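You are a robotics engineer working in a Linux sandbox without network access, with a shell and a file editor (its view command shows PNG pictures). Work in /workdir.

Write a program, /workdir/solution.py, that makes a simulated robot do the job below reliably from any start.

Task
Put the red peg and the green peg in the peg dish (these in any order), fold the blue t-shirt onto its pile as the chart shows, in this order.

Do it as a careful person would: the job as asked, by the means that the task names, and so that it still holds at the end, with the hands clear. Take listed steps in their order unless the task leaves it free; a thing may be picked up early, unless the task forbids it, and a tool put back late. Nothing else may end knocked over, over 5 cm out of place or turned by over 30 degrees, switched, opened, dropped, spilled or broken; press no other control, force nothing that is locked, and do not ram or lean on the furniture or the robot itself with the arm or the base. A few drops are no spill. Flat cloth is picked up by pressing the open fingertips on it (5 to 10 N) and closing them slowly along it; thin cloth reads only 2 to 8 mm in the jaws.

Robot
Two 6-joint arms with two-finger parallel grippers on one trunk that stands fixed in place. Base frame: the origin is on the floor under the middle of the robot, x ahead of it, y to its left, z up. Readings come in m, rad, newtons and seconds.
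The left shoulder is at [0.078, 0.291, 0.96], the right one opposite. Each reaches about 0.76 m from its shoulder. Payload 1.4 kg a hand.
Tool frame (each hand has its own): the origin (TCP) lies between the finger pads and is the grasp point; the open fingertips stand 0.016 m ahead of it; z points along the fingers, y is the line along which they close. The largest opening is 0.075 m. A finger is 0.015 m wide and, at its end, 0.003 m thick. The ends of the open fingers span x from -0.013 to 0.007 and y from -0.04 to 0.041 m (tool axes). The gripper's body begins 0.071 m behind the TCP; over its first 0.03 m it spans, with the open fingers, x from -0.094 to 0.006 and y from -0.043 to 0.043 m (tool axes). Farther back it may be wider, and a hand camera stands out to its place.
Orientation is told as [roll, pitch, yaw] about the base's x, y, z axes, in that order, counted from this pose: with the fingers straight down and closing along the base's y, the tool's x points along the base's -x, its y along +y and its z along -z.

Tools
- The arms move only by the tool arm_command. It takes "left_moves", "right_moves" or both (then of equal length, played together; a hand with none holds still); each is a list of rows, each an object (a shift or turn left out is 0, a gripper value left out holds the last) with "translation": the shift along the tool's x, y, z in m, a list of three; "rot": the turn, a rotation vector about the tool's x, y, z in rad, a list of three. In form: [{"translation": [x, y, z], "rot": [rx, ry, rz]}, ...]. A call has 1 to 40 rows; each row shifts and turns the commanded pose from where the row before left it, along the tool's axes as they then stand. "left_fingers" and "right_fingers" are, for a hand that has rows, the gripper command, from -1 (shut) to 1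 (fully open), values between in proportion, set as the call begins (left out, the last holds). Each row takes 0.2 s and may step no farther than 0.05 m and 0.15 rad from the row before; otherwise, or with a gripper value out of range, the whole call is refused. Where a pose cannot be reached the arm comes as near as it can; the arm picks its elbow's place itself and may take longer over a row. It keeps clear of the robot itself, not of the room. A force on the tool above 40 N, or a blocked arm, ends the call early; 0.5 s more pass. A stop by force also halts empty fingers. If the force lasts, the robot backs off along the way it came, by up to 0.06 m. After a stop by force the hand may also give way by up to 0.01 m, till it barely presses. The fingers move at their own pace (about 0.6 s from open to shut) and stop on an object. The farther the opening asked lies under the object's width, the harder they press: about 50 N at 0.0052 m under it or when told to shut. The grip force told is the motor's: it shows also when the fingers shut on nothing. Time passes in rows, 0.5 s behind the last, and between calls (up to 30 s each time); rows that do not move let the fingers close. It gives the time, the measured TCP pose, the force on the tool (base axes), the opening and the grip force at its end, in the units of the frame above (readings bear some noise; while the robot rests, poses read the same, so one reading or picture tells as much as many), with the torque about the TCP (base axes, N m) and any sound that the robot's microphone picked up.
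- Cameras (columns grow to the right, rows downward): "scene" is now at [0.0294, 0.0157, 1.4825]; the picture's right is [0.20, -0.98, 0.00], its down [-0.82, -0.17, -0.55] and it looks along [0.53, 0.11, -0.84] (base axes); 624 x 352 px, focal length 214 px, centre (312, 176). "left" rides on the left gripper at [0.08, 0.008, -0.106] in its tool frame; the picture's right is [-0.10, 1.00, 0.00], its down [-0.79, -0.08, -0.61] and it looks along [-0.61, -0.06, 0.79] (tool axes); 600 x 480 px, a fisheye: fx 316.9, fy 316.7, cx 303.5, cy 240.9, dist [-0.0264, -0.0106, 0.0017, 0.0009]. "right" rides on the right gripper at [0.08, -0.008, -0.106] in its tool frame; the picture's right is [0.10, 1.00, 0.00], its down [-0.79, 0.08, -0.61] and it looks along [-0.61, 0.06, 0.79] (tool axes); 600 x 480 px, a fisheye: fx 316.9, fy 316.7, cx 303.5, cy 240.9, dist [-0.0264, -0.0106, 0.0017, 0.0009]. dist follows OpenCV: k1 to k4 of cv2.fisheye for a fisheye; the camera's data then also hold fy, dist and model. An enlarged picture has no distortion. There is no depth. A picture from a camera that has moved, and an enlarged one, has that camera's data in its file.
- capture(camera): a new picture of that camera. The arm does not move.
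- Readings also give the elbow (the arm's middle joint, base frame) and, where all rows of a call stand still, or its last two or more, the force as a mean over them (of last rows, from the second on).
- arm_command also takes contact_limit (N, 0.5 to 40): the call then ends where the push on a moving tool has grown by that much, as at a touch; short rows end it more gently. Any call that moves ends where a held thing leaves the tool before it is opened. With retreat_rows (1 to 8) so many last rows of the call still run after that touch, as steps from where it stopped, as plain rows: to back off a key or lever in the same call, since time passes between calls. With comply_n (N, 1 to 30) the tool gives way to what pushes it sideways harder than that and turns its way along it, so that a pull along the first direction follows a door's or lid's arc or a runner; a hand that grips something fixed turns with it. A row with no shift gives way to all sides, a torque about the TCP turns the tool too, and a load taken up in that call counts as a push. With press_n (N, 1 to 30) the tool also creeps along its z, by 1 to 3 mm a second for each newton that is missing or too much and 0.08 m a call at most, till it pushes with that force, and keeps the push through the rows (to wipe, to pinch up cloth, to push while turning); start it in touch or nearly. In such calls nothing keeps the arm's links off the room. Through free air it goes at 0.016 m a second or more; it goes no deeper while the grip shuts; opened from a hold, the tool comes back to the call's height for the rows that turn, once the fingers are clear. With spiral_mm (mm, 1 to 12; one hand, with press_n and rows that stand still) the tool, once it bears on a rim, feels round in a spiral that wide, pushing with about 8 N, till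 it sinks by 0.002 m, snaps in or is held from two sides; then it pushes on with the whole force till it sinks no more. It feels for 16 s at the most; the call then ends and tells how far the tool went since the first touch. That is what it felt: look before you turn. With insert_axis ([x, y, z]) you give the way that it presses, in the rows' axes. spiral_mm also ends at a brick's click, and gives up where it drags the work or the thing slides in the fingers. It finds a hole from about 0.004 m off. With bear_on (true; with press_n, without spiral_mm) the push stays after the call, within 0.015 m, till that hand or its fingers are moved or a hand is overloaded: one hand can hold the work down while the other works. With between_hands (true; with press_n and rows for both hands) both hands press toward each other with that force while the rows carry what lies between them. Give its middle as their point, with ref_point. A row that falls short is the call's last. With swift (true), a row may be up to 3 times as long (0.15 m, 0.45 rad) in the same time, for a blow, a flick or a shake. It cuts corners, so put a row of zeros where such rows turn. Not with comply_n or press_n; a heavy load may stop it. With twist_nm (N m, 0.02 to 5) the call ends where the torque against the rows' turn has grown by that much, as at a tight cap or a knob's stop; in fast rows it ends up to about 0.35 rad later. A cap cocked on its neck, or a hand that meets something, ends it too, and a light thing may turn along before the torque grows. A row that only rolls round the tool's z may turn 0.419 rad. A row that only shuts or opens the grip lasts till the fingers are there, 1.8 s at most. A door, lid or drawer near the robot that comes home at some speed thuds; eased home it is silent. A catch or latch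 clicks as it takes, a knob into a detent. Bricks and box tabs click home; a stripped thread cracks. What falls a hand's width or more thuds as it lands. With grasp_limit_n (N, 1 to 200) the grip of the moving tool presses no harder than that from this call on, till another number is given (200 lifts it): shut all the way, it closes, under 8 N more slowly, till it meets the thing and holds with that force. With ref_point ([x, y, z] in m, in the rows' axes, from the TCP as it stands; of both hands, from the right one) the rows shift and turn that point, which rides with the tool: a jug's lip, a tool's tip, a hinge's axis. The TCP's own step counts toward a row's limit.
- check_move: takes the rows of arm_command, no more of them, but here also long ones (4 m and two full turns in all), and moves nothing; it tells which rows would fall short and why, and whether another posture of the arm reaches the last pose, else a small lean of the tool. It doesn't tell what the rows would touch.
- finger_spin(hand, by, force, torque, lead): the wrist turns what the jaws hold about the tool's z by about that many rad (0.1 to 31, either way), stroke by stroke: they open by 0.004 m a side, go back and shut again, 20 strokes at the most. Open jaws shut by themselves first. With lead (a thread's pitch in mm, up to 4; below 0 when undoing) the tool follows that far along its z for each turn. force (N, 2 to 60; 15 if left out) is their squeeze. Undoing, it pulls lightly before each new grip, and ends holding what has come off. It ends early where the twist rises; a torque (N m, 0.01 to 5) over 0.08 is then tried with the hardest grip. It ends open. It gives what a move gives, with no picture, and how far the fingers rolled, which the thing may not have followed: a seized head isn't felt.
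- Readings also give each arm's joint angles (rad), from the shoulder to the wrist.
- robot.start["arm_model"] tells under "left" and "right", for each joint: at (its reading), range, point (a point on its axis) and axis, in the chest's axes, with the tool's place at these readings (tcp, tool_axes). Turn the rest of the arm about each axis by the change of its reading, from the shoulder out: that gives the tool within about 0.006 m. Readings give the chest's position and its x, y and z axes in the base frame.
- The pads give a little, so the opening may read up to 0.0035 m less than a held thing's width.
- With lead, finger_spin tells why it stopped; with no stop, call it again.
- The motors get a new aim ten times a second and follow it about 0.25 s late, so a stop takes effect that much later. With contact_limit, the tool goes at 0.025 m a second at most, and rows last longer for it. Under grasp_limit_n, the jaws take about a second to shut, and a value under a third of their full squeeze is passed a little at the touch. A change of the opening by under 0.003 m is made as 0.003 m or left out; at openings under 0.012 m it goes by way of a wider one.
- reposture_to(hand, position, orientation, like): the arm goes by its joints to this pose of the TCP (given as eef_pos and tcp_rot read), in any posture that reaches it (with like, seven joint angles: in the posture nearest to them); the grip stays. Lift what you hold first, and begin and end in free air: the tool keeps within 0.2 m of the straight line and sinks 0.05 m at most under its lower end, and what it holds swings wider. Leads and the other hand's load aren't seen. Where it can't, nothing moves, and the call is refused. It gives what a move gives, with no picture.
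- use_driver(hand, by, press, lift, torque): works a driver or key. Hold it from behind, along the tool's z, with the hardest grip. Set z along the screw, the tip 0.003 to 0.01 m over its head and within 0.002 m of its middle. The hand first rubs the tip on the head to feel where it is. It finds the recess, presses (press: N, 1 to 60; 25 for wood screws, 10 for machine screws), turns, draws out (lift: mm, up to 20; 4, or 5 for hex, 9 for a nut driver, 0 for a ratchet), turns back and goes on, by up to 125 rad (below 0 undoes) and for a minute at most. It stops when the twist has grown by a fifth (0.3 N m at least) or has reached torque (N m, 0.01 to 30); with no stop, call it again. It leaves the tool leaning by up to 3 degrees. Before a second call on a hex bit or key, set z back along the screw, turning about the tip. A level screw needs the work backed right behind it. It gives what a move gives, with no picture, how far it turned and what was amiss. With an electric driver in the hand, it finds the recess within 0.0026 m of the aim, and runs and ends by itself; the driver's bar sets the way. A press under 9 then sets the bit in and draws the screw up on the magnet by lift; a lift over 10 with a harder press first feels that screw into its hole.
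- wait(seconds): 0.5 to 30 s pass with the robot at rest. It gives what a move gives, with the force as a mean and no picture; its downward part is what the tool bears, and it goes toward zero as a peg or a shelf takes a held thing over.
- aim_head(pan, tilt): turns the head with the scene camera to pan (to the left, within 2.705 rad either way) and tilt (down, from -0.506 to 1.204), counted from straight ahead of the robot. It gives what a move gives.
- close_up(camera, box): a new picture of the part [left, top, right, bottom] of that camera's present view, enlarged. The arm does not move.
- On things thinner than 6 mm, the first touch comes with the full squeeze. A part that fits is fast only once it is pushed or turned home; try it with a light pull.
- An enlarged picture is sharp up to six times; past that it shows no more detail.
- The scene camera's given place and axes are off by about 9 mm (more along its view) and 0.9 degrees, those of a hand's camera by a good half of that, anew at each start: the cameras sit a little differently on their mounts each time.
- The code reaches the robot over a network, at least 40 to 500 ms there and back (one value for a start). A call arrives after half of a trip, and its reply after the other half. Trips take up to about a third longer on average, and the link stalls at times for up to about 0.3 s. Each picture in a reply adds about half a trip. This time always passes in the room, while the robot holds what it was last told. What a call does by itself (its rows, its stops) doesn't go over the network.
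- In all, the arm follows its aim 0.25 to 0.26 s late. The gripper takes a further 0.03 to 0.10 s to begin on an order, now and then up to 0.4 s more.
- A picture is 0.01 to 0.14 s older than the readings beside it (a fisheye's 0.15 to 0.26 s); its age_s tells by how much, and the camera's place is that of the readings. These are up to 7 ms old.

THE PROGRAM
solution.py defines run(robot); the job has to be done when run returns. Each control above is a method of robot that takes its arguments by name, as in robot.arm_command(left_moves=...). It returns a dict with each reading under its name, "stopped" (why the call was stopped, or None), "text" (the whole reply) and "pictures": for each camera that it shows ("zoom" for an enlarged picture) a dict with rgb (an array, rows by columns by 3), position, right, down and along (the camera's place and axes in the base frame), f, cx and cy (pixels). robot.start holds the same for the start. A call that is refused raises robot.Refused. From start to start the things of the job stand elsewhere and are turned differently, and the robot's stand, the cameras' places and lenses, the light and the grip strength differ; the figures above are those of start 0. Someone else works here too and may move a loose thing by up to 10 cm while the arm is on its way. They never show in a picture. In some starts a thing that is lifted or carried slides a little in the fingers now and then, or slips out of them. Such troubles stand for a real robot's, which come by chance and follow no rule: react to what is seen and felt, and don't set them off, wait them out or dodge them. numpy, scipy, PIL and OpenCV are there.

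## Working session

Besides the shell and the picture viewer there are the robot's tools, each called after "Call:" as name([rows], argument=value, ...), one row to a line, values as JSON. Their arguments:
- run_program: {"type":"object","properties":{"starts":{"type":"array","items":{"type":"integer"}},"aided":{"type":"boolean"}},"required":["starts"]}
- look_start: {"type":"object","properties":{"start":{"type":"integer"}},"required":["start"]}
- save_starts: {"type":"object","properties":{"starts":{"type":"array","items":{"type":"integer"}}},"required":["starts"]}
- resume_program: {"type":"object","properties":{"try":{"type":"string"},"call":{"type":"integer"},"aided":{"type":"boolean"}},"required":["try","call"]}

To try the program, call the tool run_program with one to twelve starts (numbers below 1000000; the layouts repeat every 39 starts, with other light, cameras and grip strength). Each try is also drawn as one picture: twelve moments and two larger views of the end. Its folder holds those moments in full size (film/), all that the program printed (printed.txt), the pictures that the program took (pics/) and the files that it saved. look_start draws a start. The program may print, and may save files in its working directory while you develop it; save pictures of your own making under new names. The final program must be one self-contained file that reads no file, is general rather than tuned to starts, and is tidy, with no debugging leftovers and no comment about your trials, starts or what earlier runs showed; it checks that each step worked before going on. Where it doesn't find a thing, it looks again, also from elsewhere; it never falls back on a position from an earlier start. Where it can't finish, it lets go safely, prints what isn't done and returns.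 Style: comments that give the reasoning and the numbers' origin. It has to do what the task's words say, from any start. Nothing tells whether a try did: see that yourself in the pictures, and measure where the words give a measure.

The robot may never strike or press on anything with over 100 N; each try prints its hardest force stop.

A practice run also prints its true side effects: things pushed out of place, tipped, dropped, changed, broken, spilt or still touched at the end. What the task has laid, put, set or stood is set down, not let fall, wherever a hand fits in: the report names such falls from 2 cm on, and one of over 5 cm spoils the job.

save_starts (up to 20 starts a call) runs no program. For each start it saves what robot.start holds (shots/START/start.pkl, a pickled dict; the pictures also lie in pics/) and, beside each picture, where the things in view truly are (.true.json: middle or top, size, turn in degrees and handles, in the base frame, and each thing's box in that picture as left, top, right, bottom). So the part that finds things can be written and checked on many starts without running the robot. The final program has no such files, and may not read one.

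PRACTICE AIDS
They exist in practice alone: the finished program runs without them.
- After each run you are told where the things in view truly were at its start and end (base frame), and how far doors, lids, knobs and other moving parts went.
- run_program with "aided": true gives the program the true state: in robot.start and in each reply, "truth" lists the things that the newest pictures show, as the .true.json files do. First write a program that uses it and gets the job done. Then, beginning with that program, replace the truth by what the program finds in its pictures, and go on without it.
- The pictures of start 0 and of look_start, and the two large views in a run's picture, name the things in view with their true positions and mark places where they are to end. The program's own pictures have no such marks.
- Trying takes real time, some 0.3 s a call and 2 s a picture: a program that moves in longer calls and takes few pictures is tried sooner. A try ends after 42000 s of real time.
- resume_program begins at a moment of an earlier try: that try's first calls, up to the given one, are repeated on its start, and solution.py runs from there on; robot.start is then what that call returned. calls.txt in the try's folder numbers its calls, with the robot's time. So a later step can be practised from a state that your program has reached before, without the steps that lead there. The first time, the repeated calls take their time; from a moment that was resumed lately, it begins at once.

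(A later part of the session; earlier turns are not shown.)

View /workdir/view/a.png

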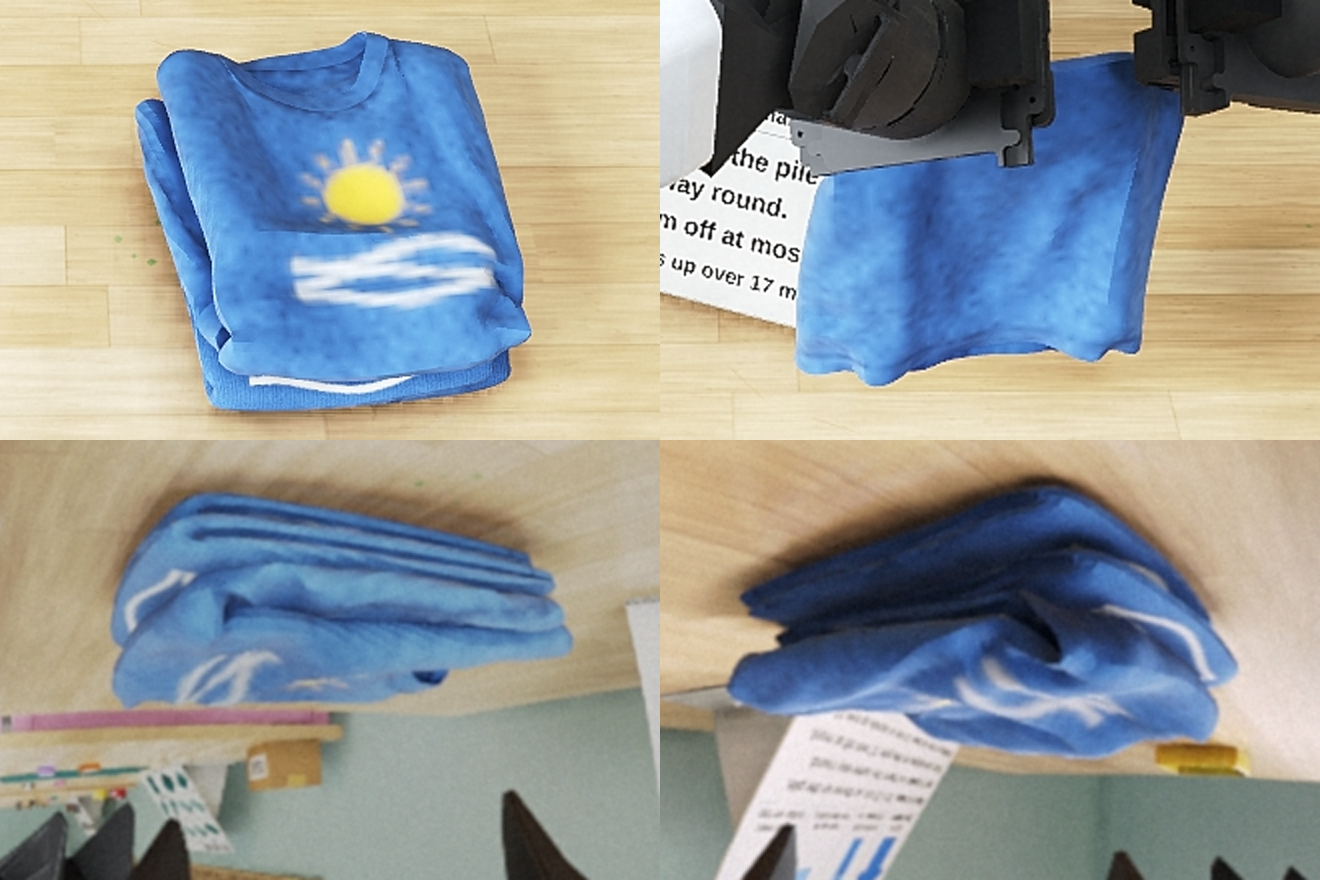

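```bash
cd /workdir; wc -l p/*.py tools/*.py e.py; cat build.sh; cat p/a_head.py p/b_kin.py p/c_plan.py
```

```text
    61 p/a_head.py
   101 p/b_kin.py
   196 p/c_plan.py
   230 p/d_see.py
   201 p/e_arms.py
   150 p/f_pegs.py
   216 p/f_push.py
   167 p/g_cloth.py
   334 p/h_spread.py
   168 p/i_fold.py
    24 p/j_run.py
    32 tools/coll.py
    13 tools/data.py
    13 tools/dbg.py
    45 tools/dev.py
    78 tools/dry.py
    26 tools/fake.py
    22 tools/gapfit.py
    32 tools/gapfit2.py
    39 tools/gapfit3.py
    48 tools/gapfit4.py
    42 tools/gapfit5.py
    17 tools/held.py
    12 tools/lies.py
     8 tools/load.py
    20 tools/mklay.py
    16 tools/prog.py
    17 tools/sheet.py
    22 tools/stiff.py
    24 tools/story.py
    37 e.py
  2411 total
#!/bin/bash
# development build: parts + dev aids + experiment
cd /workdir; cat p/[a-y]_*.py tools/dev.py ${1:-e.py} > solution.py
"""Put two pegs in their dish, then fold a crumpled t-shirt onto its pile."""
import contextlib
import itertools

import cv2
import numpy as np
from scipy import ndimage
from scipy.spatial.transform import Rotation

TABLE = 0.74                       # height of the table top, m
UP = np.array([0.0, 0.0, 1.0])
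HANDS = ('left', 'right')
LEFT, RIGHT = 0, 1


class Trouble(Exception):
    """A step that cannot be done."""


class Slip(Trouble):
    """A step that went wrong, and is worth another try."""


class Blocked(Slip):
    """A pose that the arms did not get to."""


def length(v):
    return np.sqrt(np.einsum('...i,...i', v, v))


def unit(v):
    return v / (length(v)[..., None] + 1e-12)


def heading(angle):
    return np.stack([np.cos(angle), np.sin(angle)], -1)


def bearing(v):
    return np.arctan2(v[..., 1], v[..., 0])


def across(v):
    """The level vector v turned a quarter to the left."""
    return np.stack([-v[..., 1], v[..., 0]], -1)


def beyond(values):
    return np.maximum(values, 0)


def wrap(angle, period=2 * np.pi):
    return (angle + period / 2) % period - period / 2


def at_height(xy, z):
    xy = np.asarray(xy)[..., :2]
    return np.concatenate([xy, np.broadcast_to(z, xy.shape[:-1])[..., None]], -1)


# ---------------------------------------------------------------- kinematics
# The lengths and ranges are those of robot.start["arm_model"], in closed form: a waist,
# three parallel pitch joints, a sideways lean and a roll whose axis misses the fingers.
# All places of a hand in this program are those of its tip, the middle between the fingertips.
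SIDE = np.array([1.0, -1.0])
WAIST = np.array([[0.06, 0.3, 0.96], [0.06, -0.3, 0.96]])
SHOULDER, UPPER_ARM, FOREARM, WRIST, ELBOW_ZERO = 0.02, 0.264, 0.2523, 0.0739, 0.2401
TIP = 0.016                                                    # fingertips ahead of the TCP
WRIST_TO_TIP = np.array([0.044, 0.0, 0.1664 + TIP])
# The ranges less 0.06 rad for corrections; the elbow also stays 0.3 rad short of straight.
JOINT_MIN = np.array([-2.52, -1.47, ELBOW_ZERO + 0.3, -1.47, 0.1, -2.0])
JOINT_MAX = np.array([2.95, 2.0, 2.99, 1.47, 3.04, 2.0])
STIFFNESS = np.array([80.0, 80.0, 80.0, 10.0, 10.0, 10.0])    # N m/rad, torque over lag
DOWN = np.diag([-1.0, 1.0, -1.0])                              # tool axes at roll = pitch = yaw = 0
FULL_OPENING = 0.075
# Balls that cover an arm: a place, the radius toward the room (below zero if it does not count
# there), and that toward the other arm, which also covers what check_move keeps apart.
# First fingers, body, wrist and hand camera, as x, y, z in tool axes.
TOOL_BALLS = np.array(
    [[0, 0, 0, 0.014, 0.022], [-0.008, 0, -0.025, 0.025, 0.031], [-0.025, 0, -0.05, 0.035, 0.032]]
    + [[x, side * y, z, *radii] for side in SIDE for x, y, z, *radii in (
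        [-0.078, 0.028, -0.085, 0.022, 0.022], [-0.044, 0.028, -0.085, 0.022, 0.022],
        [-0.01, 0.028, -0.085, 0.022, 0.022], [-0.114, 0.075, -0.073, -0.03, -0.008])]
    + [[-0.044, 0, -0.125, 0.034, 0.034], [-0.044, 0, -0.166, 0.038, 0.038],
       [0.08, 0, -0.106, 0.018, 0.022], [0.035, 0, -0.12, 0.018, 0.018]]) - [0, 0, TIP, 0, 0]
# Then the wrist's motor and the forearm, along and across their links.
WRIST_BALLS = np.array([[-0.023, -0.083, -0.03, 0.028], [0.027, -0.076, -0.03, 0.028]])
FOREARM_BALLS = np.array([[0, 0, 0.04, 0.052], [0.063, 0, 0.04, 0.042], [0.126, 0, 0.04, 0.036],
                          [0.189, 0, 0.04, 0.036], [0.252, 0, 0.04, 0.049], [0.041, -0.063, -0.03, 0.069]])
RADII, ARM_RADII = np.vstack([balls[:, -2:] for balls in (TOOL_BALLS, WRIST_BALLS, FOREARM_BALLS)]).T


def forward(hand, q):
    """Tip, tool axes and ball centres for joint angles; hand may be an array of hands."""
    side = SIDE[hand][..., None]
    waist, shoulder, elbow, pitch, lean, roll = np.moveaxis(q, -1, 0)[..., None]
    out = at_height(heading(-(side * waist)[..., 0]), 0.0)

    def link(angle):
        return np.sin(angle) * out + np.cos(angle) * UP

    pitch, lean, roll = shoulder + elbow + pitch, side * (lean - np.pi / 2), -side * roll
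    first = WAIST[hand] + SHOULDER * out + UPPER_ARM * link(shoulder)
    forearm = [link(shoulder + elbow - ELBOW_ZERO + turn) for turn in (0, np.pi / 2)]
    ahead, aside, back = link(pitch), at_height(across(out), 0.0), link(pitch + np.pi / 2)
    z = np.cos(lean) * ahead + np.sin(lean) * aside
    y = np.cos(lean) * aside - np.sin(lean) * ahead
    axes = np.stack([np.cos(roll) * back + np.sin(roll) * y,
                     np.cos(roll) * y - np.sin(roll) * back, z], -1)
    wrist = first + FOREARM * forearm[0] + WRIST * ahead
    tip = wrist + axes @ WRIST_TO_TIP
    balls = np.concatenate([tip[..., None, :] + TOOL_BALLS[:, :3] @ np.swapaxes(axes, -1, -2),
                            wrist[..., None, :] + WRIST_BALLS[:, :2] @ np.stack([z, back], -2),
                            first[..., None, :] + FOREARM_BALLS[:, :2] @ np.stack(forearm, -2)], -2)
    return tip, axes, balls


def inverse(hand, tip, axes):
    """Joint angles for tool poses; a pose beyond reach gives a straight elbow."""
    side, wrist = SIDE[hand], tip - axes @ WRIST_TO_TIP - WAIST[hand]
    azimuth, x, z = bearing(wrist), axes[..., 0], axes[..., 2]
    out = at_height(heading(azimuth), 0.0)
    pitch = wrap(np.arctan2(np.sum(z * out, -1), z[..., 2]) - 2.0) + 2.0
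    lean = np.arcsin(np.clip(np.sum(z * np.cross(UP, out), -1), -1, 1))
    back = np.cos(pitch)[..., None] * out - np.sin(pitch)[..., None] * UP
    roll = np.arctan2(np.sum(x * np.cross(z, back), -1), np.sum(x * back, -1))
    far = length(wrist[..., :2]) - SHOULDER - WRIST * np.sin(pitch)
    high = wrist[..., 2] - WRIST * np.cos(pitch)
    bend = np.arccos(np.clip((far ** 2 + high ** 2 - UPPER_ARM ** 2 - FOREARM ** 2)
                             / (2 * UPPER_ARM * FOREARM), -1, 1))
    shoulder = np.arctan2(far, high) - np.arctan2(FOREARM * np.sin(bend),
                                                  UPPER_ARM + FOREARM * np.cos(bend))
    elbow = bend + ELBOW_ZERO
    return np.stack([-side * azimuth, shoulder, elbow, pitch - shoulder - elbow,
                     np.pi / 2 + side * lean, -side * roll], -1)


def tool_axes(yaw, tilt):
    """Fingers down, closing across the direction yaw, their tips tilted toward it."""
    yaw, tilt = np.broadcast_arrays(yaw, tilt)
    toward = at_height(heading(yaw), 0.0)
    y = np.cross(UP, toward)
    z = np.sin(tilt)[..., None] * toward - np.cos(tilt)[..., None] * UP
    return np.stack([np.cross(y, z), y, z], -1)


def turned(axes, angle):
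    return Rotation.from_rotvec(angle * UP).as_matrix() @ axes


def leaned(axes, lean):
    """Tool axes turned so that the wrist moves toward a level vector, by its length in rad."""
    return Rotation.from_rotvec(at_height(across(lean), 0.0)).as_matrix() @ axes


def pressing(hand, q, force):
    """The joint command that makes the soft arm at q push straight down with that force."""
    probes = forward(hand, q + 1e-4 * np.vstack([np.zeros(6), np.eye(6)]))[0][:, 2]
    return q - force * (probes[1:] - probes[0]) / 1e-4 / STIFFNESS


# ---------------------------------------------------------------- maps and motion planning
CELL = 0.002                                     # side of a map cell, m
MAP_ORIGIN, MAP_SHAPE = np.array([-0.1, -0.9]), (550, 900)     # rows along x, columns along y
MAP_POINTS = MAP_ORIGIN + CELL * np.stack(np.indices(MAP_SHAPE), -1)
# The trunk's shoulder plate, with the 0.017 m that the robot itself keeps from it.
PLATE = np.array([[-0.3, -0.427, 0.853], [0.174, 0.427, 0.912]])
MARGIN = 0.012                                   # covers the arms' lag and reading errors
ROOMY = 0.045                                    # the clearance that is kept where it costs little
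BOTH = np.array([LEFT, RIGHT])


def sample(field, xy):
    cells = np.moveaxis((np.asarray(xy)[..., :2] - MAP_ORIGIN) / CELL, -1, 0)
    flat = ndimage.map_coordinates(field, cells.reshape(2, -1), float, order=1, mode='nearest')
    return flat.reshape(cells.shape[1:])


def distance_to(mask):
    """Distance of each map cell from a region, below zero inside it."""
    outside, inside = (cv2.distanceTransform(m.astype(np.uint8), cv2.DIST_L2, 5)
                       for m in (mask == 0, mask != 0))
    return np.clip((outside - inside) * CELL, -1, 1)


def box_distance(excess):
    return length(np.maximum(excess, 0)) + np.minimum(excess.max(-1), 0)


class Room:
    """What the arms keep clear of: table, trunk, and named blocks that stand on the table."""

    def __init__(self):
        self.blocks = {}
        self.touched = ()                 # the blocks that are being worked on, and are not avoided
        self.wider = np.zeros(2)          # further distance to keep from the room, and between the arms

    def put(self, name, mask, top):
        self.blocks[name] = (distance_to(mask), top)

    @contextlib.contextmanager
    def touching(self, *names):
        self.touched = names
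        try:
            yield
        finally:
            self.touched = ()

    def clearance(self, balls):
        """Free space round each ball; the two finger balls may touch the table."""
        free = box_distance(np.abs(balls - PLATE.mean(0)) - np.ptp(PLATE, axis=0) / 2)
        free[..., 2:] = np.minimum(free[..., 2:], balls[..., 2:, 2] - TABLE)
        for name, (field, top) in self.blocks.items():
            if name not in self.touched:
                free = np.minimum(free, box_distance(np.stack([sample(field, balls), balls[..., 2] - top], -1)))
        return free - RADII


def arm_gaps(a, b):
    """Free space between each ball of one arm and each of the other."""
    square = (np.sum(a * a, -1)[..., :, None] + np.sum(b * b, -1)[..., None, :]
              - 2 * a @ np.swapaxes(b, -1, -2))
    return np.sqrt(np.maximum(square, 0)) - ARM_RADII[:, None] - ARM_RADII


def refine(room, path, fixed, points, axes, pull, twist):
    """Bend a joint path (steps, hands, joints) toward wanted tips and axes (Gauss-Newton).

    pull and twist weigh the points and axes; what is marked fixed stays. The weights put
    joint ranges and clearance first, then the points, the axes and smoothness. Returns the
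    path and its worst fault in metres: a point missed, or a ball far inside the margin.
    """
    steps = len(path)
    loose = np.repeat(~fixed.ravel(), 6)
    change = np.diff(np.eye(steps), axis=0)
    smooth = np.kron(0.03 ** 2 * change.T @ change, np.diag([1, 1, 1, 0.4, 0.4, 0.3] * 2))
    probes = 1e-4 * np.vstack([np.zeros(12), np.eye(12)]).reshape(13, 1, 2, 6)

    def errors(q, wider=room.wider):
        tip, now, balls = forward(BOTH, q)
        gaps = arm_gaps(balls[..., 0, :, :], balls[..., 1, :, :]) - wider[1] - MARGIN / 2     # both arms stray
        free = np.minimum(room.clearance(balls) - wider[0], np.stack([gaps.min(-1), gaps.min(-2)], -2))
        turn = (now - axes) * twist[..., None, None]
        return np.concatenate([pull[..., None] * (tip - points),
                               -2 * beyond(MARGIN - free) - 0.15 * beyond(ROOMY - free),
                               turn[..., 1], turn[..., 2],
                               2 * (q - np.clip(q, JOINT_MIN, JOINT_MAX))], -1)

    def cost(q):
        return np.sum(errors(q) ** 2) + q.ravel() @ smooth @ q.ravel()

    worst, damping = cost(path), 1e-3
    for _ in range(30):
        error = errors(path + probes).reshape(13, steps, -1)
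        slope = np.moveaxis(error[1:] - error[0], 0, 1) / 1e-4
        normal = smooth.copy()
        for k, block in enumerate(slope @ np.swapaxes(slope, 1, 2)):
            normal[12 * k:12 * k + 12, 12 * k:12 * k + 12] += block
        descent = -(slope @ error[0][..., None]).ravel() - smooth @ path.ravel()
        normal, before = normal[np.ix_(loose, loose)], worst
        for _ in range(7):
            trial = path.copy()
            trial.reshape(-1)[loose] += np.linalg.solve(normal + damping * np.eye(len(normal)),
                                                        descent[loose])
            if (value := cost(trial)) < worst:
                path, worst, damping = trial, value, damping / 4
                break
            damping = damping * 6 + 1e-5
        if before - worst < 0.003 * before:
            break
    path = np.where(fixed[..., None], path, np.clip(path, JOINT_MIN - 0.02, JOINT_MAX + 0.02))
    error = errors(path, (0, 0))
    fault = np.maximum(length(error[..., :3]) * (pull >= 1), -error[..., 3:3 + len(RADII)].min(-1) / 2)
    return path, np.max(fault * ~fixed)


def plan_transit(room, start, goals, height=TABLE + 0.115):
    """A path to joint goals {hand: q} that climbs steeply and crosses above the heap."""
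    end = np.array([goals.get(hand, start[hand]) for hand in BOTH])
    share = 0.5 - 0.5 * np.cos(np.linspace(0, np.pi, 14))
    path = start + share[:, None, None] * (end - start)
    points, axes, _ = forward(BOTH, path)
    ramps = [points[k, :, 2] + 3 * length((points - points[k])[..., :2]) for k in (0, -1)]
    points[..., 2] = np.maximum(points[..., 2], np.minimum(height, np.minimum(*ramps)))
    fixed = np.tile([hand not in goals for hand in BOTH], (len(path), 1))
    fixed[[0, -1]] = True
    weights = np.ones(fixed.shape)
    return refine(room, path, fixed, points, axes, 0.2 * weights, 0.01 * weights)


def plan_carry(room, start, tracks, turns=None, twist=0.012):
    """A path on which tips follow {hand: points} and keep their axes, or take on {hand: axes}."""
    steps = 1 + len(next(iter(tracks.values())))
    path = np.tile(start, (steps, 1, 1))
    points, axes, _ = forward(BOTH, path)
    fixed = np.ones((steps, 2), bool)
    for hand, track in tracks.items():
        points[1:, hand], fixed[1:, hand] = track, False
    for hand, end in (turns or {}).items():
        if end.ndim == 2:
            turn = Rotation.from_matrix(end @ axes[0, hand].T).as_rotvec()
            end = Rotation.from_rotvec(np.linspace(0 * turn, turn, steps)[1:]).as_matrix() @ axes[0, hand]
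        axes[1:, hand] = end
    weights = np.ones(fixed.shape)
    # The search ends in the nearest hollow, so it begins at the wanted poses, or else at the start.
    wanted = np.clip(np.unwrap(inverse(BOTH, points, axes), axis=0), JOINT_MIN, JOINT_MAX)
    best = refine(room, np.where(fixed[..., None], path, wanted), fixed, points, axes, weights, twist * weights)
    if best[1] > MARGIN / 2:
        best = min(best, refine(room, path, fixed, points, axes, weights, twist * weights), key=lambda plan: plan[1])
    return best


def grips(room, hand, point, closing, slack, max_tilt, spin=0.0, lean=(0.0, 0.0)):
    """Poses with both fingertips level at a point, best first: their costs and joints.

    closing is the wanted direction of the jaws' travel, and slack how far it may be off;
    max_tilt is passed only where nothing else reaches.
    The wrist keeps room for a later spin about the upright.
    """
    off, flip, tilt = (a.ravel() for a in np.meshgrid(
        np.linspace(-1, 1, 15), (-0.5 * np.pi, 0.5 * np.pi), np.linspace(-1, 1, 19) * (max_tilt + 0.225)))
    axes = leaned(tool_axes(closing + off * slack + flip, tilt), np.array(lean))
    tip = point + 0.007 * np.abs(np.sin(tilt))[:, None] * UP
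    q = inverse(hand, np.stack([tip, tip + 0.04 * UP]), axes)
    spare = np.minimum(q - JOINT_MIN, JOINT_MAX - q).min((0, 2))
    free = room.clearance(forward(hand, q[0])[2]).min(-1)
    cost = (0.5 * off ** 2 + 4 * tilt ** 2 + 25 * beyond(np.abs(tilt) - max_tilt) + 0.05 * q[0, :, 5] ** 2
            + 2 * beyond(0.15 - spare) + 30 * beyond(2 * MARGIN - free) + 100 * beyond(MARGIN - free)
            + 10 * beyond(np.abs(q[0, :, 5] + SIDE[hand] * spin) - JOINT_MAX[5]))
    order = [k for k in np.argsort(cost) if spare[k] > 0 and free[k] > MARGIN / 2]
    return cost[order], q[0, order]


def shifted(hand, q, by):
    """The joints for the pose of q moved by a vector."""
    tip, axes, _ = forward(hand, q)
    return inverse(hand, tip + by, axes)


def best_pair(options, rises, wider):
    """Of each hand's grips the cheapest two that keep the arms apart.

    That also holds when they are lifted by their rises, and when either hand trails the other upward.
    """
    if not all(len(cost) for cost, _ in options):
        return None
    costs, poses = zip(*([a[::len(a) // 130 + 1] for a in option] for option in options))
    shares = ([0, 1, 0.4, 0], [0, 1, 0, 0.4])
    balls = [forward(hand, np.stack([shifted(hand, q, share * rises[hand] * UP) for share in shares[hand]], 1))[2]
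             .astype(np.float32) for hand, q in enumerate(poses)]
    gap = np.array([arm_gaps(left, balls[RIGHT]).min((1, 2, 3)) for left in balls[LEFT]]) - wider
    cost = costs[LEFT][:, None] + costs[RIGHT] + 15 * beyond(ROOMY - gap) + 100 * beyond(2 * MARGIN - gap)
    i, j = np.unravel_index(np.argmin(np.where(gap > 0, cost, np.inf)), cost.shape)
    note('pair gap', gap[i, j] + wider, 'cost', cost[i, j])  #dev
    return (poses[LEFT][i], poses[RIGHT][j]) if gap[i, j] > 0 else None
```

```bash
cd /workdir; cat p/d_see.py p/e_arms.py
```

```text
# ---------------------------------------------------------------- seeing
class View:
    """One picture: its geometry, and the colour classes of its pixels."""

    def __init__(self, picture):
        self.rgb = np.asarray(picture['rgb'])
        self.position = np.array(picture['position'], float)
        self.axes = np.array([picture[k] for k in ('right', 'down', 'along')], float)
        self.focal = np.array([picture['f'], picture.get('fy', picture['f'])])
        self.centre = np.array([picture['cx'], picture['cy']])
        self.fisheye = picture['dist'] if picture.get('model') == 'fisheye' else None
        # Logarithms of colour ratios do not change with shade; the 6 calms dark pixels.
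        red, green, blue = np.moveaxis(
            np.log(cv2.GaussianBlur(self.rgb.astype(np.float32), (0, 0), 0.7) + 6), -1, 0)
        r, b = red - green, blue - green
        self.warmth, self.light = r - b, np.maximum(np.maximum(red, green), blue)
        self.vivid = np.abs(r)
        # Wood reads r = 0 to 0.2 and b = -0.1 to -0.4; each limit is about half way to a thing.
        lit = self.light > np.log(30)
        self.red = lit & (r + 0.5 * b > 0.25) & (r > 0.35)
        self.green = lit & (r < -0.12) & (b < -0.2) & (r + b < -0.5)
        self.yellow = lit & (b < -0.9) & (np.abs(r - 0.1) < 0.3)
        self.blue = lit & (b - r > 0.42) & (b > 0.08)
        # The printed sun is paler than the dish, but has blue all round it.
        within_blue = ndimage.binary_fill_holes(ndimage.binary_dilation(self.blue, iterations=2))
        self.sun = within_blue & (b < -0.55) & (np.abs(r - 0.1) < 0.3)

    def _radius(self, angle):
        if self.fisheye is None:
            return np.tan(np.minimum(angle, 1.5))
        return angle * np.polyval(np.r_[self.fisheye[::-1], 1], angle ** 2)

    def pixels(self, points):
        local = (points - self.position) @ self.axes.T
        off_axis = length(local[..., :2]) + 1e-9
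        scale = self._radius(np.arctan2(off_axis, local[..., 2])) / off_axis
        return self.centre + self.focal * local[..., :2] * scale[..., None]

    def rays(self, pixels):
        offset = (np.asarray(pixels, float) - self.centre) / self.focal
        table = np.linspace(0, 1.4, 400)
        angle = np.interp(length(offset), self._radius(table), table)
        return at_height(unit(offset) * np.sin(angle)[..., None], np.cos(angle)) @ self.axes

    def cast(self, pixels, z):
        """Where the pixels' rays meet the level z."""
        rays = self.rays(pixels)
        return (self.position + rays * (z - self.position[2]) / np.minimum(rays[..., 2:], -0.02))[..., :2]

    def on_level(self, z, *images, points=MAP_POINTS):
        """Pixel images laid out as maps, as if all they show lay at the level z."""
        where = np.clip(self.pixels(at_height(points, z)), -9, 9999).astype(np.float32)
        maps = [cv2.remap(image.astype(np.float32), where, None, cv2.INTER_LINEAR) for image in images]
        return [m > 0.5 if image.dtype == bool else m for m, image in zip(maps, images)]


def disc(radius):
    return cv2.getStructuringElement(cv2.MORPH_ELLIPSE, (2 * round(radius / CELL) + 1,) * 2)


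def grown(mask, by):
    """A map region grown by some metres, or shrunk if they are below zero."""
    return (cv2.dilate if by > 0 else cv2.erode)(mask.astype(np.uint8), disc(abs(by))) > 0


def area(mask):
    return np.count_nonzero(mask) * CELL ** 2


def parts(mask, least):
    """The connected parts of a map region that cover at least some square metres, largest first."""
    _, labels, facts, _ = cv2.connectedComponentsWithStats(mask.astype(np.uint8))
    sizes = facts[1:, cv2.CC_STAT_AREA] * CELL ** 2
    return [labels == k + 1 for k in np.argsort(-sizes) if sizes[k] >= least]


def outline(mask):
    """The outer border of a region's largest part, anticlockwise, in metres."""
    borders = cv2.findContours(mask.astype(np.uint8), cv2.RETR_EXTERNAL, cv2.CHAIN_APPROX_NONE)[0]
    return MAP_ORIGIN + CELL * max(borders, key=cv2.contourArea)[:, 0, ::-1]


def polygon(corners):
    cells = np.round(16 * (np.asarray(corners) - MAP_ORIGIN) / CELL).astype(np.int32)
    return cv2.fillPoly(np.zeros(MAP_SHAPE, np.uint8), [cells[:, ::-1]], 1, shift=4) > 0


def hull(mask):
    return polygon(cv2.convexHull(MAP_POINTS[mask].astype(np.float32))[:, 0])


def rectangle(mask):
    """Middle, size (short, long) and direction of the long side of the least box round a region."""
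    middle, size, degrees = cv2.minAreaRect(MAP_POINTS[mask].astype(np.float32))
    return np.array(middle), np.sort(size), np.radians(degrees + 90 * (size[0] < size[1]))


def box_of(mask, up):
    """Middle, direction, width and length of a boxy region that lies within 0.35 rad of a direction.

    The outermost 2 % at each side do not count, so that a small tip does not move the box.
    """
    ups = heading(bearing(up) + np.linspace(-0.35, 0.35, 71))
    axes = np.stack([across(ups), ups], 1)
    low, high = np.percentile(axes @ MAP_POINTS[mask].T, [2, 98], axis=-1)
    best = np.argmin(ndimage.uniform_filter1d(np.prod(high - low, -1), 7))
    return (low + high)[best] / 2 @ axes[best], ups[best], *(high - low)[best] / 0.96


def straight_side(mask, outward):
    """A point on the longest straight piece of a region's border that faces about outward,
    that piece's own normal, and its length."""
    border = outline(mask)
    normals = -across(unit(np.roll(border, -5, 0) - np.roll(border, 5, 0)))
    border = border[(normals @ outward > 0.85) & ((border - MAP_POINTS[mask].mean(0)) @ outward > 0)]
    if len(border) < 10:
        return MAP_POINTS[mask].mean(0), outward, 0.0
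    reach = heading(bearing(outward) + np.linspace(-0.3, 0.3, 41)) @ border.T
    on_line = (np.abs(reach[:, ::3, None] - reach[:, None]) < 0.004).reshape(-1, len(border))
    points = border[on_line[np.argmax(on_line.sum(1))]]
    normal = np.linalg.eigh(np.cov(points.T))[1][:, 0]
    normal *= np.sign(normal @ outward)
    return points.mean(0) + CELL / 2 * normal, normal, len(points) * CELL


def along_border(corners, step):
    """Points at even steps on the lines through some corners."""
    way = np.r_[0, np.cumsum(length(np.diff(corners, axis=0)))]
    return np.stack([np.interp(np.arange(0, way[-1], step), way, a) for a in np.transpose(corners)], -1)


def fit_shape(mask, shape, middle, angle, span, swing):
    """Shift and turn points, from a guessed pose, till they lie on a region's border.

    Returns their root mean square distance from it, and the pose. No point counts for more
    than 0.02 m, so that a part may be hidden or touch something else.
    """
    field = np.minimum(np.abs(distance_to(mask)), 0.02) ** 2
    for span, step, swing, turns in ((span, 0.012, swing, 21), (0.014, 0.002, swing / 8, 11)):
        steps = np.arange(-span, span + 1e-6, step)
        middles = middle + np.stack(np.meshgrid(steps, steps), -1).reshape(-1, 2)
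        angles = angle + np.linspace(-swing, swing, turns)
        misfit = np.array([sample(field, middles[:, None] + shape @ [way, across(way)]).mean(1)
                           for way in heading(angles)])
        i, j = np.unravel_index(np.argmin(misfit), misfit.shape)
        middle, angle = middles[j], angles[i]
    return np.sqrt(misfit.min()), middle, angle


def cloth_map(view, z=TABLE):
    """Map of the blue cloth, with its print: all that is less warm than wood between blue."""
    blue, warmth, light = view.on_level(z, view.blue, view.warmth, view.light)
    blue = grown(grown(blue, -0.002), 0.002)
    closed = grown(grown(blue, 0.016), -0.016)
    ring = grown(closed, 0.03) & ~closed & (light > np.log(90))
    if not ring.any():
        return blue
    pale = (warmth < np.median(warmth[ring]) - 0.2) & (light > np.log(90))
    return ndimage.binary_fill_holes(blue | closed & pale)


def find_front(view, things):
    """Map of how far each cell lies behind the table's front edge.

    The edge is the longest straight step from dim to bright that has all things behind it.
    If none shows, the table reaches under the trunk.
    """
    light = cv2.GaussianBlur(view.on_level(TABLE, view.light)[0], (0, 0), 2)
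    seen = ~grown((light < np.log(85)) | things, 0.014) & (length(MAP_POINTS - [0.3, 0]) < 0.65)
    slope = np.stack(np.gradient(light), -1)
    seen &= length(slope) > 0.008
    points, slope, held = MAP_POINTS[seen], unit(slope[seen]), MAP_POINTS[things][::20]
    best = (0.3 * 0.004 / CELL ** 2, heading(0.0), 0.1)      # an edge shows for 0.3 m at least
    for inward in heading(np.radians(np.arange(-70, 70, 0.5))):
        along = slope @ inward
        votes, steps = np.histogram(points @ inward, 200, (-0.2, 0.6),
                                    weights=np.sign(along) * (np.abs(along) > 0.95))
        votes = np.convolve(votes, [0.25, 0.5, 0.25], 'same') * (steps[1:] < np.min(held @ inward) + 0.02)
        if votes.max() > best[0]:
            best = (votes.max(), inward, steps[np.argmax(votes) + 1])
    return MAP_POINTS @ best[1] - best[2]


def find_chart(view, things, depth):
    """Map of the chart, which stands on the table and is less warm in colour than the wood."""
    warmth, light = (cv2.medianBlur(m, 5) for m in view.on_level(TABLE, view.warmth, view.light))
    ring = grown(things, 0.05) & ~grown(things, 0.025) & (depth > 0.02) & (light > np.log(90))
    pale = ((warmth < np.median(warmth[ring]) - 0.12) & (light > np.median(light[ring]) - 0.3)
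            & (np.abs(depth - 0.47) < 0.27) & ~grown(things, 0.01) & (length(MAP_POINTS) < 1.0))
    writing = np.abs(cv2.Laplacian(light, cv2.CV_32F))
    found = parts(grown(grown(pale, 0.008), -0.028), 0.004)
    if not found:
        return np.zeros(MAP_SHAPE, bool)
    return hull(grown(max(found, key=lambda part: writing[part].sum()), 0.022))


def find_cloths(view):
    """Maps of the broad blue things within reach, from left to right."""
    blue = cloth_map(view) & (length(MAP_POINTS - [0.1, 0]) < 0.85)
    cores = parts(grown(blue, -0.024), 0.0005)
    found = [grown(core, 0.04) & blue for core in cores if length(MAP_POINTS[core].mean(0)) < 0.85]
    return sorted(found, key=lambda part: -MAP_POINTS[part][:, 1].mean())


def find_prints(view, z):
    """The suns of face-up shirts: where each is, and the direction from the waves under it to it."""
    yellow, blue, light = view.on_level(z, view.sun, view.blue, view.light)
    white = ~blue & ~yellow & (light > np.log(110)) & grown(cloth_map(view, z), -0.006)
    prints = []
    for part in parts(grown(yellow, -0.004), 0.0002):
        sun = MAP_POINTS[part].mean(0)
        waves = MAP_POINTS[white & (np.abs(length(MAP_POINTS - sun) - 0.07) < 0.022)]
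        if len(waves) > 30:
            prints.append((sun, bearing(sun - waves.mean(0))))
    return prints


def dish_map(view, z):
    """Map of the yellow dish as if it lay at the level z; empty if it does not show."""
    yellow = grown(grown(view.on_level(z, view.yellow)[0], 0.006), -0.006)
    found = parts(yellow & (length(MAP_POINTS) < 1.0), 0.006)
    return hull(found[0]) if found else np.zeros(MAP_SHAPE, bool)


def find_dish(view):
    """Map of the yellow dish at the height of its rim, or None."""
    dish = dish_map(view, TABLE + 0.025)
    return dish if dish.any() else None


# ---------------------------------------------------------------- the robot
# Each joint trails its command by LAG_BIAS +- LAG_FRICTION (rad), by the way it last turned.
LAG_BIAS = np.array([0.0, 0.003, -0.005, 0.004, -0.001, 0.0])
LAG_FRICTION = np.array([0.004, 0.012, 0.011, 0.008, 0.006, 0.006])
PARK = np.array([inverse(hand, np.array([0.162, 0.473 * SIDE[hand], 1.024]),
                         tool_axes(1.05 * SIDE[hand], 0.2)) for hand in BOTH])


class Body:
    """Arms and cameras: plays joint paths as rows, and takes pictures."""

    def __init__(self, robot):
        self.robot, self.reading, self.room = robot, robot.start, Room()
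        self.aim = self.joints()              # what the arms were last told
        self.refusal = ''                     # the reply to the last rows, if the robot cut them short
        self.mounts = ([], [])                # measured errors of the hand cameras' places
        self.offsets = ([np.zeros(2)], [np.zeros(2)])   # where a hand found things, less where the head did
        self.pinched = [DOWN, DOWN]           # tool axes in which the held cloth lies untwisted
        for hand in BOTH:
            self._correct_mount(hand, View(robot.start['pictures'][HANDS[hand]]))

    def pose(self, hand):
        axes = Rotation.from_euler('xyz', self.reading[HANDS[hand] + '_tcp_rot']).as_matrix() @ DOWN
        return self.reading[HANDS[hand] + '_eef_pos'] + TIP * axes[:, 2], axes

    def joints(self):
        return np.array([inverse(hand, *self.pose(hand)) for hand in BOTH])

    def tip(self, hand):
        return self.pose(hand)[0]

    def offset(self, hand):
        """Where this hand finds things, less where the head sees them."""
        return np.median(self.offsets[hand][-5:], 0)

    def opening(self, hand):
        return self.reading[HANDS[hand] + '_gripper_width']

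    def force(self, hand):
        return np.array(self.reading[HANDS[hand] + '_contact_force'])

    def _send(self, path, hands, opening, **options):
        call = {}
        for hand in hands:
            tip, axes, _ = forward(hand, np.vstack([self.aim[hand], path[:, hand]]))
            back = np.swapaxes(axes[:-1], 1, 2)
            shifts = (back @ np.diff(tip - TIP * axes[..., 2], axis=0)[..., None])[..., 0]
            turns = Rotation.from_matrix(back @ axes[1:]).as_rotvec()
            call[HANDS[hand] + '_moves'] = [{'translation': shift, 'rot': turn} for shift, turn
                                            in zip(shifts.tolist(), turns.tolist())]
            if opening is not None:
                call[HANDS[hand] + '_fingers'] = float(2 * opening / FULL_OPENING - 1)
        self.reading = self.robot.arm_command(**call, **options)
        # After a stop the robot counts on from where the arms are.
        self.refusal = self.reading['text'] if 'hand out of reach' in self.reading['text'] else ''
        done = not (self.reading['stopped'] or self.refusal)
        self.aim[hands] = (path[-1] if done else self.joints())[hands]
        for hand in hands if self.refusal else []:
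            self._settle(hand)
        return done

    def _settle(self, hand):
        """Make the present pose the commanded one, which is unknown after rows that fell short."""
        self.aim[hand], name = self.joints()[hand], HANDS[hand]
        with contextlib.suppress(self.robot.Refused):
            self.reading = self.robot.reposture_to(hand=name, position=self.reading[name + '_eef_pos'],
                                                   orientation=self.reading[name + '_tcp_rot'])

    def play(self, path, hands, speed=0.24, opening=None, **options):
        """Follow a joint path from where the arms are, at one speed or one for each of its legs.

        False if a stop ended it.
        """
        hands, path = list(hands), np.array(path)
        path[1:] += LAG_BIAS + LAG_FRICTION * np.tanh(np.diff(path, axis=0) / 0.008)
        path[0] = self.aim
        knots = np.arange(len(path))
        fine = np.linspace(0, knots[-1], 8 * knots[-1] + 1)

        def along(where):
            return np.apply_along_axis(lambda q: np.interp(where, knots, q), 0, path)

        tip, axes, _ = forward(np.array(hands), along(fine)[:, hands])
        # A row lasts 0.2 s, and may shift 0.05 m and turn 0.15 rad, or three times that if swift.
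        swift = np.max(speed) > 0.245
        shift = length(np.diff(tip - TIP * axes[..., 2], axis=0))
        shift /= 0.2 * np.repeat(speed * np.ones(knots[-1]), 8)[:, None]
        turn = length(np.diff(axes, axis=0).reshape(len(fine) - 1, -1, 9)) / np.sqrt(2)
        rows = np.r_[0, np.cumsum(np.maximum(shift, turn / (0.3 if swift else 0.14)).max(1) + 1e-6)]
        path = along(np.interp(np.linspace(0, rows[-1], int(rows[-1]) + 2)[1:], rows, fine))
        if swift:
            options['swift'] = True
        return all(self._send(path[k:k + 40], hands, opening, **options)
                   for k in range(0, len(path), 40))

    def fingers(self, hands, opening, **options):
        """Open or shut the jaws. Rows that creep by a hair take less time than one that stands still."""
        self._send(self.aim + 0.0004 * np.array([1, -1, 0])[:, None, None], list(hands), opening, **options)

    def grasp(self, hand, force):
        """Shut the jaws with a limited force. They are slow at that, so wait till they rest."""
        for _ in range(4):
            before = self.opening(hand)
            self._send(self.aim[None], [hand], 0.0, grasp_limit_n=force)
            if abs(self.opening(hand) - before) < 0.002:
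                break

    def lead(self, tracks, twist=0.1, turns=None, **options):
        """Lead the tips through {hand: points}; twist tells how firmly they keep their axes."""
        path, fault = plan_carry(self.room, self.joints(), tracks, turns, twist)
        note('lead fault', fault)  #dev
        while not self.play(path, tracks, **options) and self.refusal and self._keep_wider():
            passed = np.argmin(sum(length(track - self.tip(hand)) for hand, track in tracks.items()))
            rest = {hand: track[min(passed + 1, len(track) - 1):] for hand, track in tracks.items()}
            path, options = plan_carry(self.room, self.joints(), rest)[0], {'speed': 0.15}
        self.room.wider[:] = 0

    def _keep_wider(self):
        """After a stop, keep farther from the other arm if that was in the way, else from the room."""
        self.room.wider[int('other arm' in self.refusal)] += 1.5 * MARGIN
        return self.room.wider.sum() < 4 * MARGIN

    def press(self, targets, force, opening=None):
        """Bring the tips down to {hand: point} and push on what is there with about that force.

        The soft arm is commanded past the point; where the surface proves to be lower than
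        reckoned, the force falls short and the push is renewed from where the hand has got to.
        """
        tracks = {hand: point + np.outer([0.025, 0.012, 0], UP) for hand, point in targets.items()}
        path, fault = plan_carry(self.room, self.joints(), tracks, twist=0.1)
        note('press fault', fault)  #dev
        hands, speed = list(targets), [0.2, 0.1, 0.04, 0.05]        # a faster touch is a knock
        for _ in range(3):
            pushed = [pressing(hand, path[-1, hand], force) for hand in BOTH]
            self.play([*path, pushed], hands, speed, opening)
            hands = [hand for hand in hands if not 0.75 * force < self.force(hand)[2] < force + 6]
            if not hands:
                break
            path, speed = self.joints()[None], 0.05

    def transit(self, goals, speed=0.45, **options):
        """Go to joint goals {hand: q} through free air; after a stop, by a wider way."""
        while True:
            path, fault = plan_transit(self.room, self.joints(), goals)
            note('transit fault', fault)  #dev
            done = fault < 2 * MARGIN and self.play(path, goals, speed, **options)
            if done or not self._keep_wider():
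                break
        self.room.wider[:] = 0
        if not done:
            raise Blocked('there is no free way for the arms')

    def parked(self, hand):
        return np.abs(self.aim[hand] - PARK[hand]).max() < 0.1

    def park(self, hands=BOTH):
        """Take the hands out of the scene camera's view."""
        if away := {hand: PARK[hand] for hand in hands if not self.parked(hand)}:
            self.transit(away)

    def scene(self, region=None):
        """A picture from the head, enlarged to some points on the table if they are given."""
        if region is None:
            self.wide = View(self.robot.capture(camera='scene')['pictures']['scene'])
            return self.wide
        pixels, size = self.wide.pixels(at_height(region, TABLE)), self.wide.rgb.shape[1::-1]
        box = np.clip([pixels.min(0), pixels.max(0)], 0, size).astype(int)
        return View(self.robot.close_up(camera='scene', box=box.ravel().tolist())['pictures']['zoom'])

    def hand_view(self, hand):
        """A picture from a hand, in which places compare well with that hand's readings."""
        picture = self.robot.capture(camera=HANDS[hand])['pictures'][HANDS[hand]]
        return self._correct_mount(hand, View(picture))

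    def _correct_mount(self, hand, view):
        """Shift the camera so that it sees the two fingertips where they are."""
        tip, axes = self.pose(hand)
        dark = (view.light < np.log(75)) & ~view.blue
        labels = cv2.connectedComponents(cv2.medianBlur(dark.astype(np.uint8), 5))[1]
        column, row = view.pixels(tip - 0.096 * axes[:, 2]).astype(int)
        gripper = dark & (labels == np.bincount(labels[row - 30:row, column - 40:column + 40].ravel(),
                                                dark[row - 30:row, column - 40:column + 40].ravel()).argmax())
        view.hidden = cv2.dilate((gripper | (view.light < np.log(16))).astype(np.uint8), np.ones((9, 9))) > 0
        half = self.opening(hand) / 2 + 0.0015
        tips = tip + np.array([[0.005, -half, 0], [0.005, half, 0]]) @ axes.T
        expected, seen = view.pixels(tips), []
        for column, row in expected.astype(int):
            rows, columns = np.nonzero(gripper[row - 45:row + 40, column - 35:column + 35])
            if len(rows) and 0 < rows.min() and np.count_nonzero(rows < rows.min() + 8) < 90:
                seen.append([column - 35 + columns[rows < rows.min() + 3].mean(), row - 45 + rows.min()])
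        if half > 0.018 and len(seen) == 2 and length(np.diff(seen - expected, axis=0)[0]) < 16:
            rays = view.rays(seen)
            off_ray = np.eye(3) - rays[:, :, None] * rays[:, None, :]
            self.mounts[hand].append(axes.T @ np.linalg.solve(
                off_ray.sum(0) + 0.02 * np.eye(3), np.einsum('kij,kj', off_ray, tips - view.position)))
            note('mount', hand, self.mounts[hand][-1] * 1000)  #dev
        if self.mounts[hand]:
            view.position += axes @ np.median(self.mounts[hand], 0)
        return view
```

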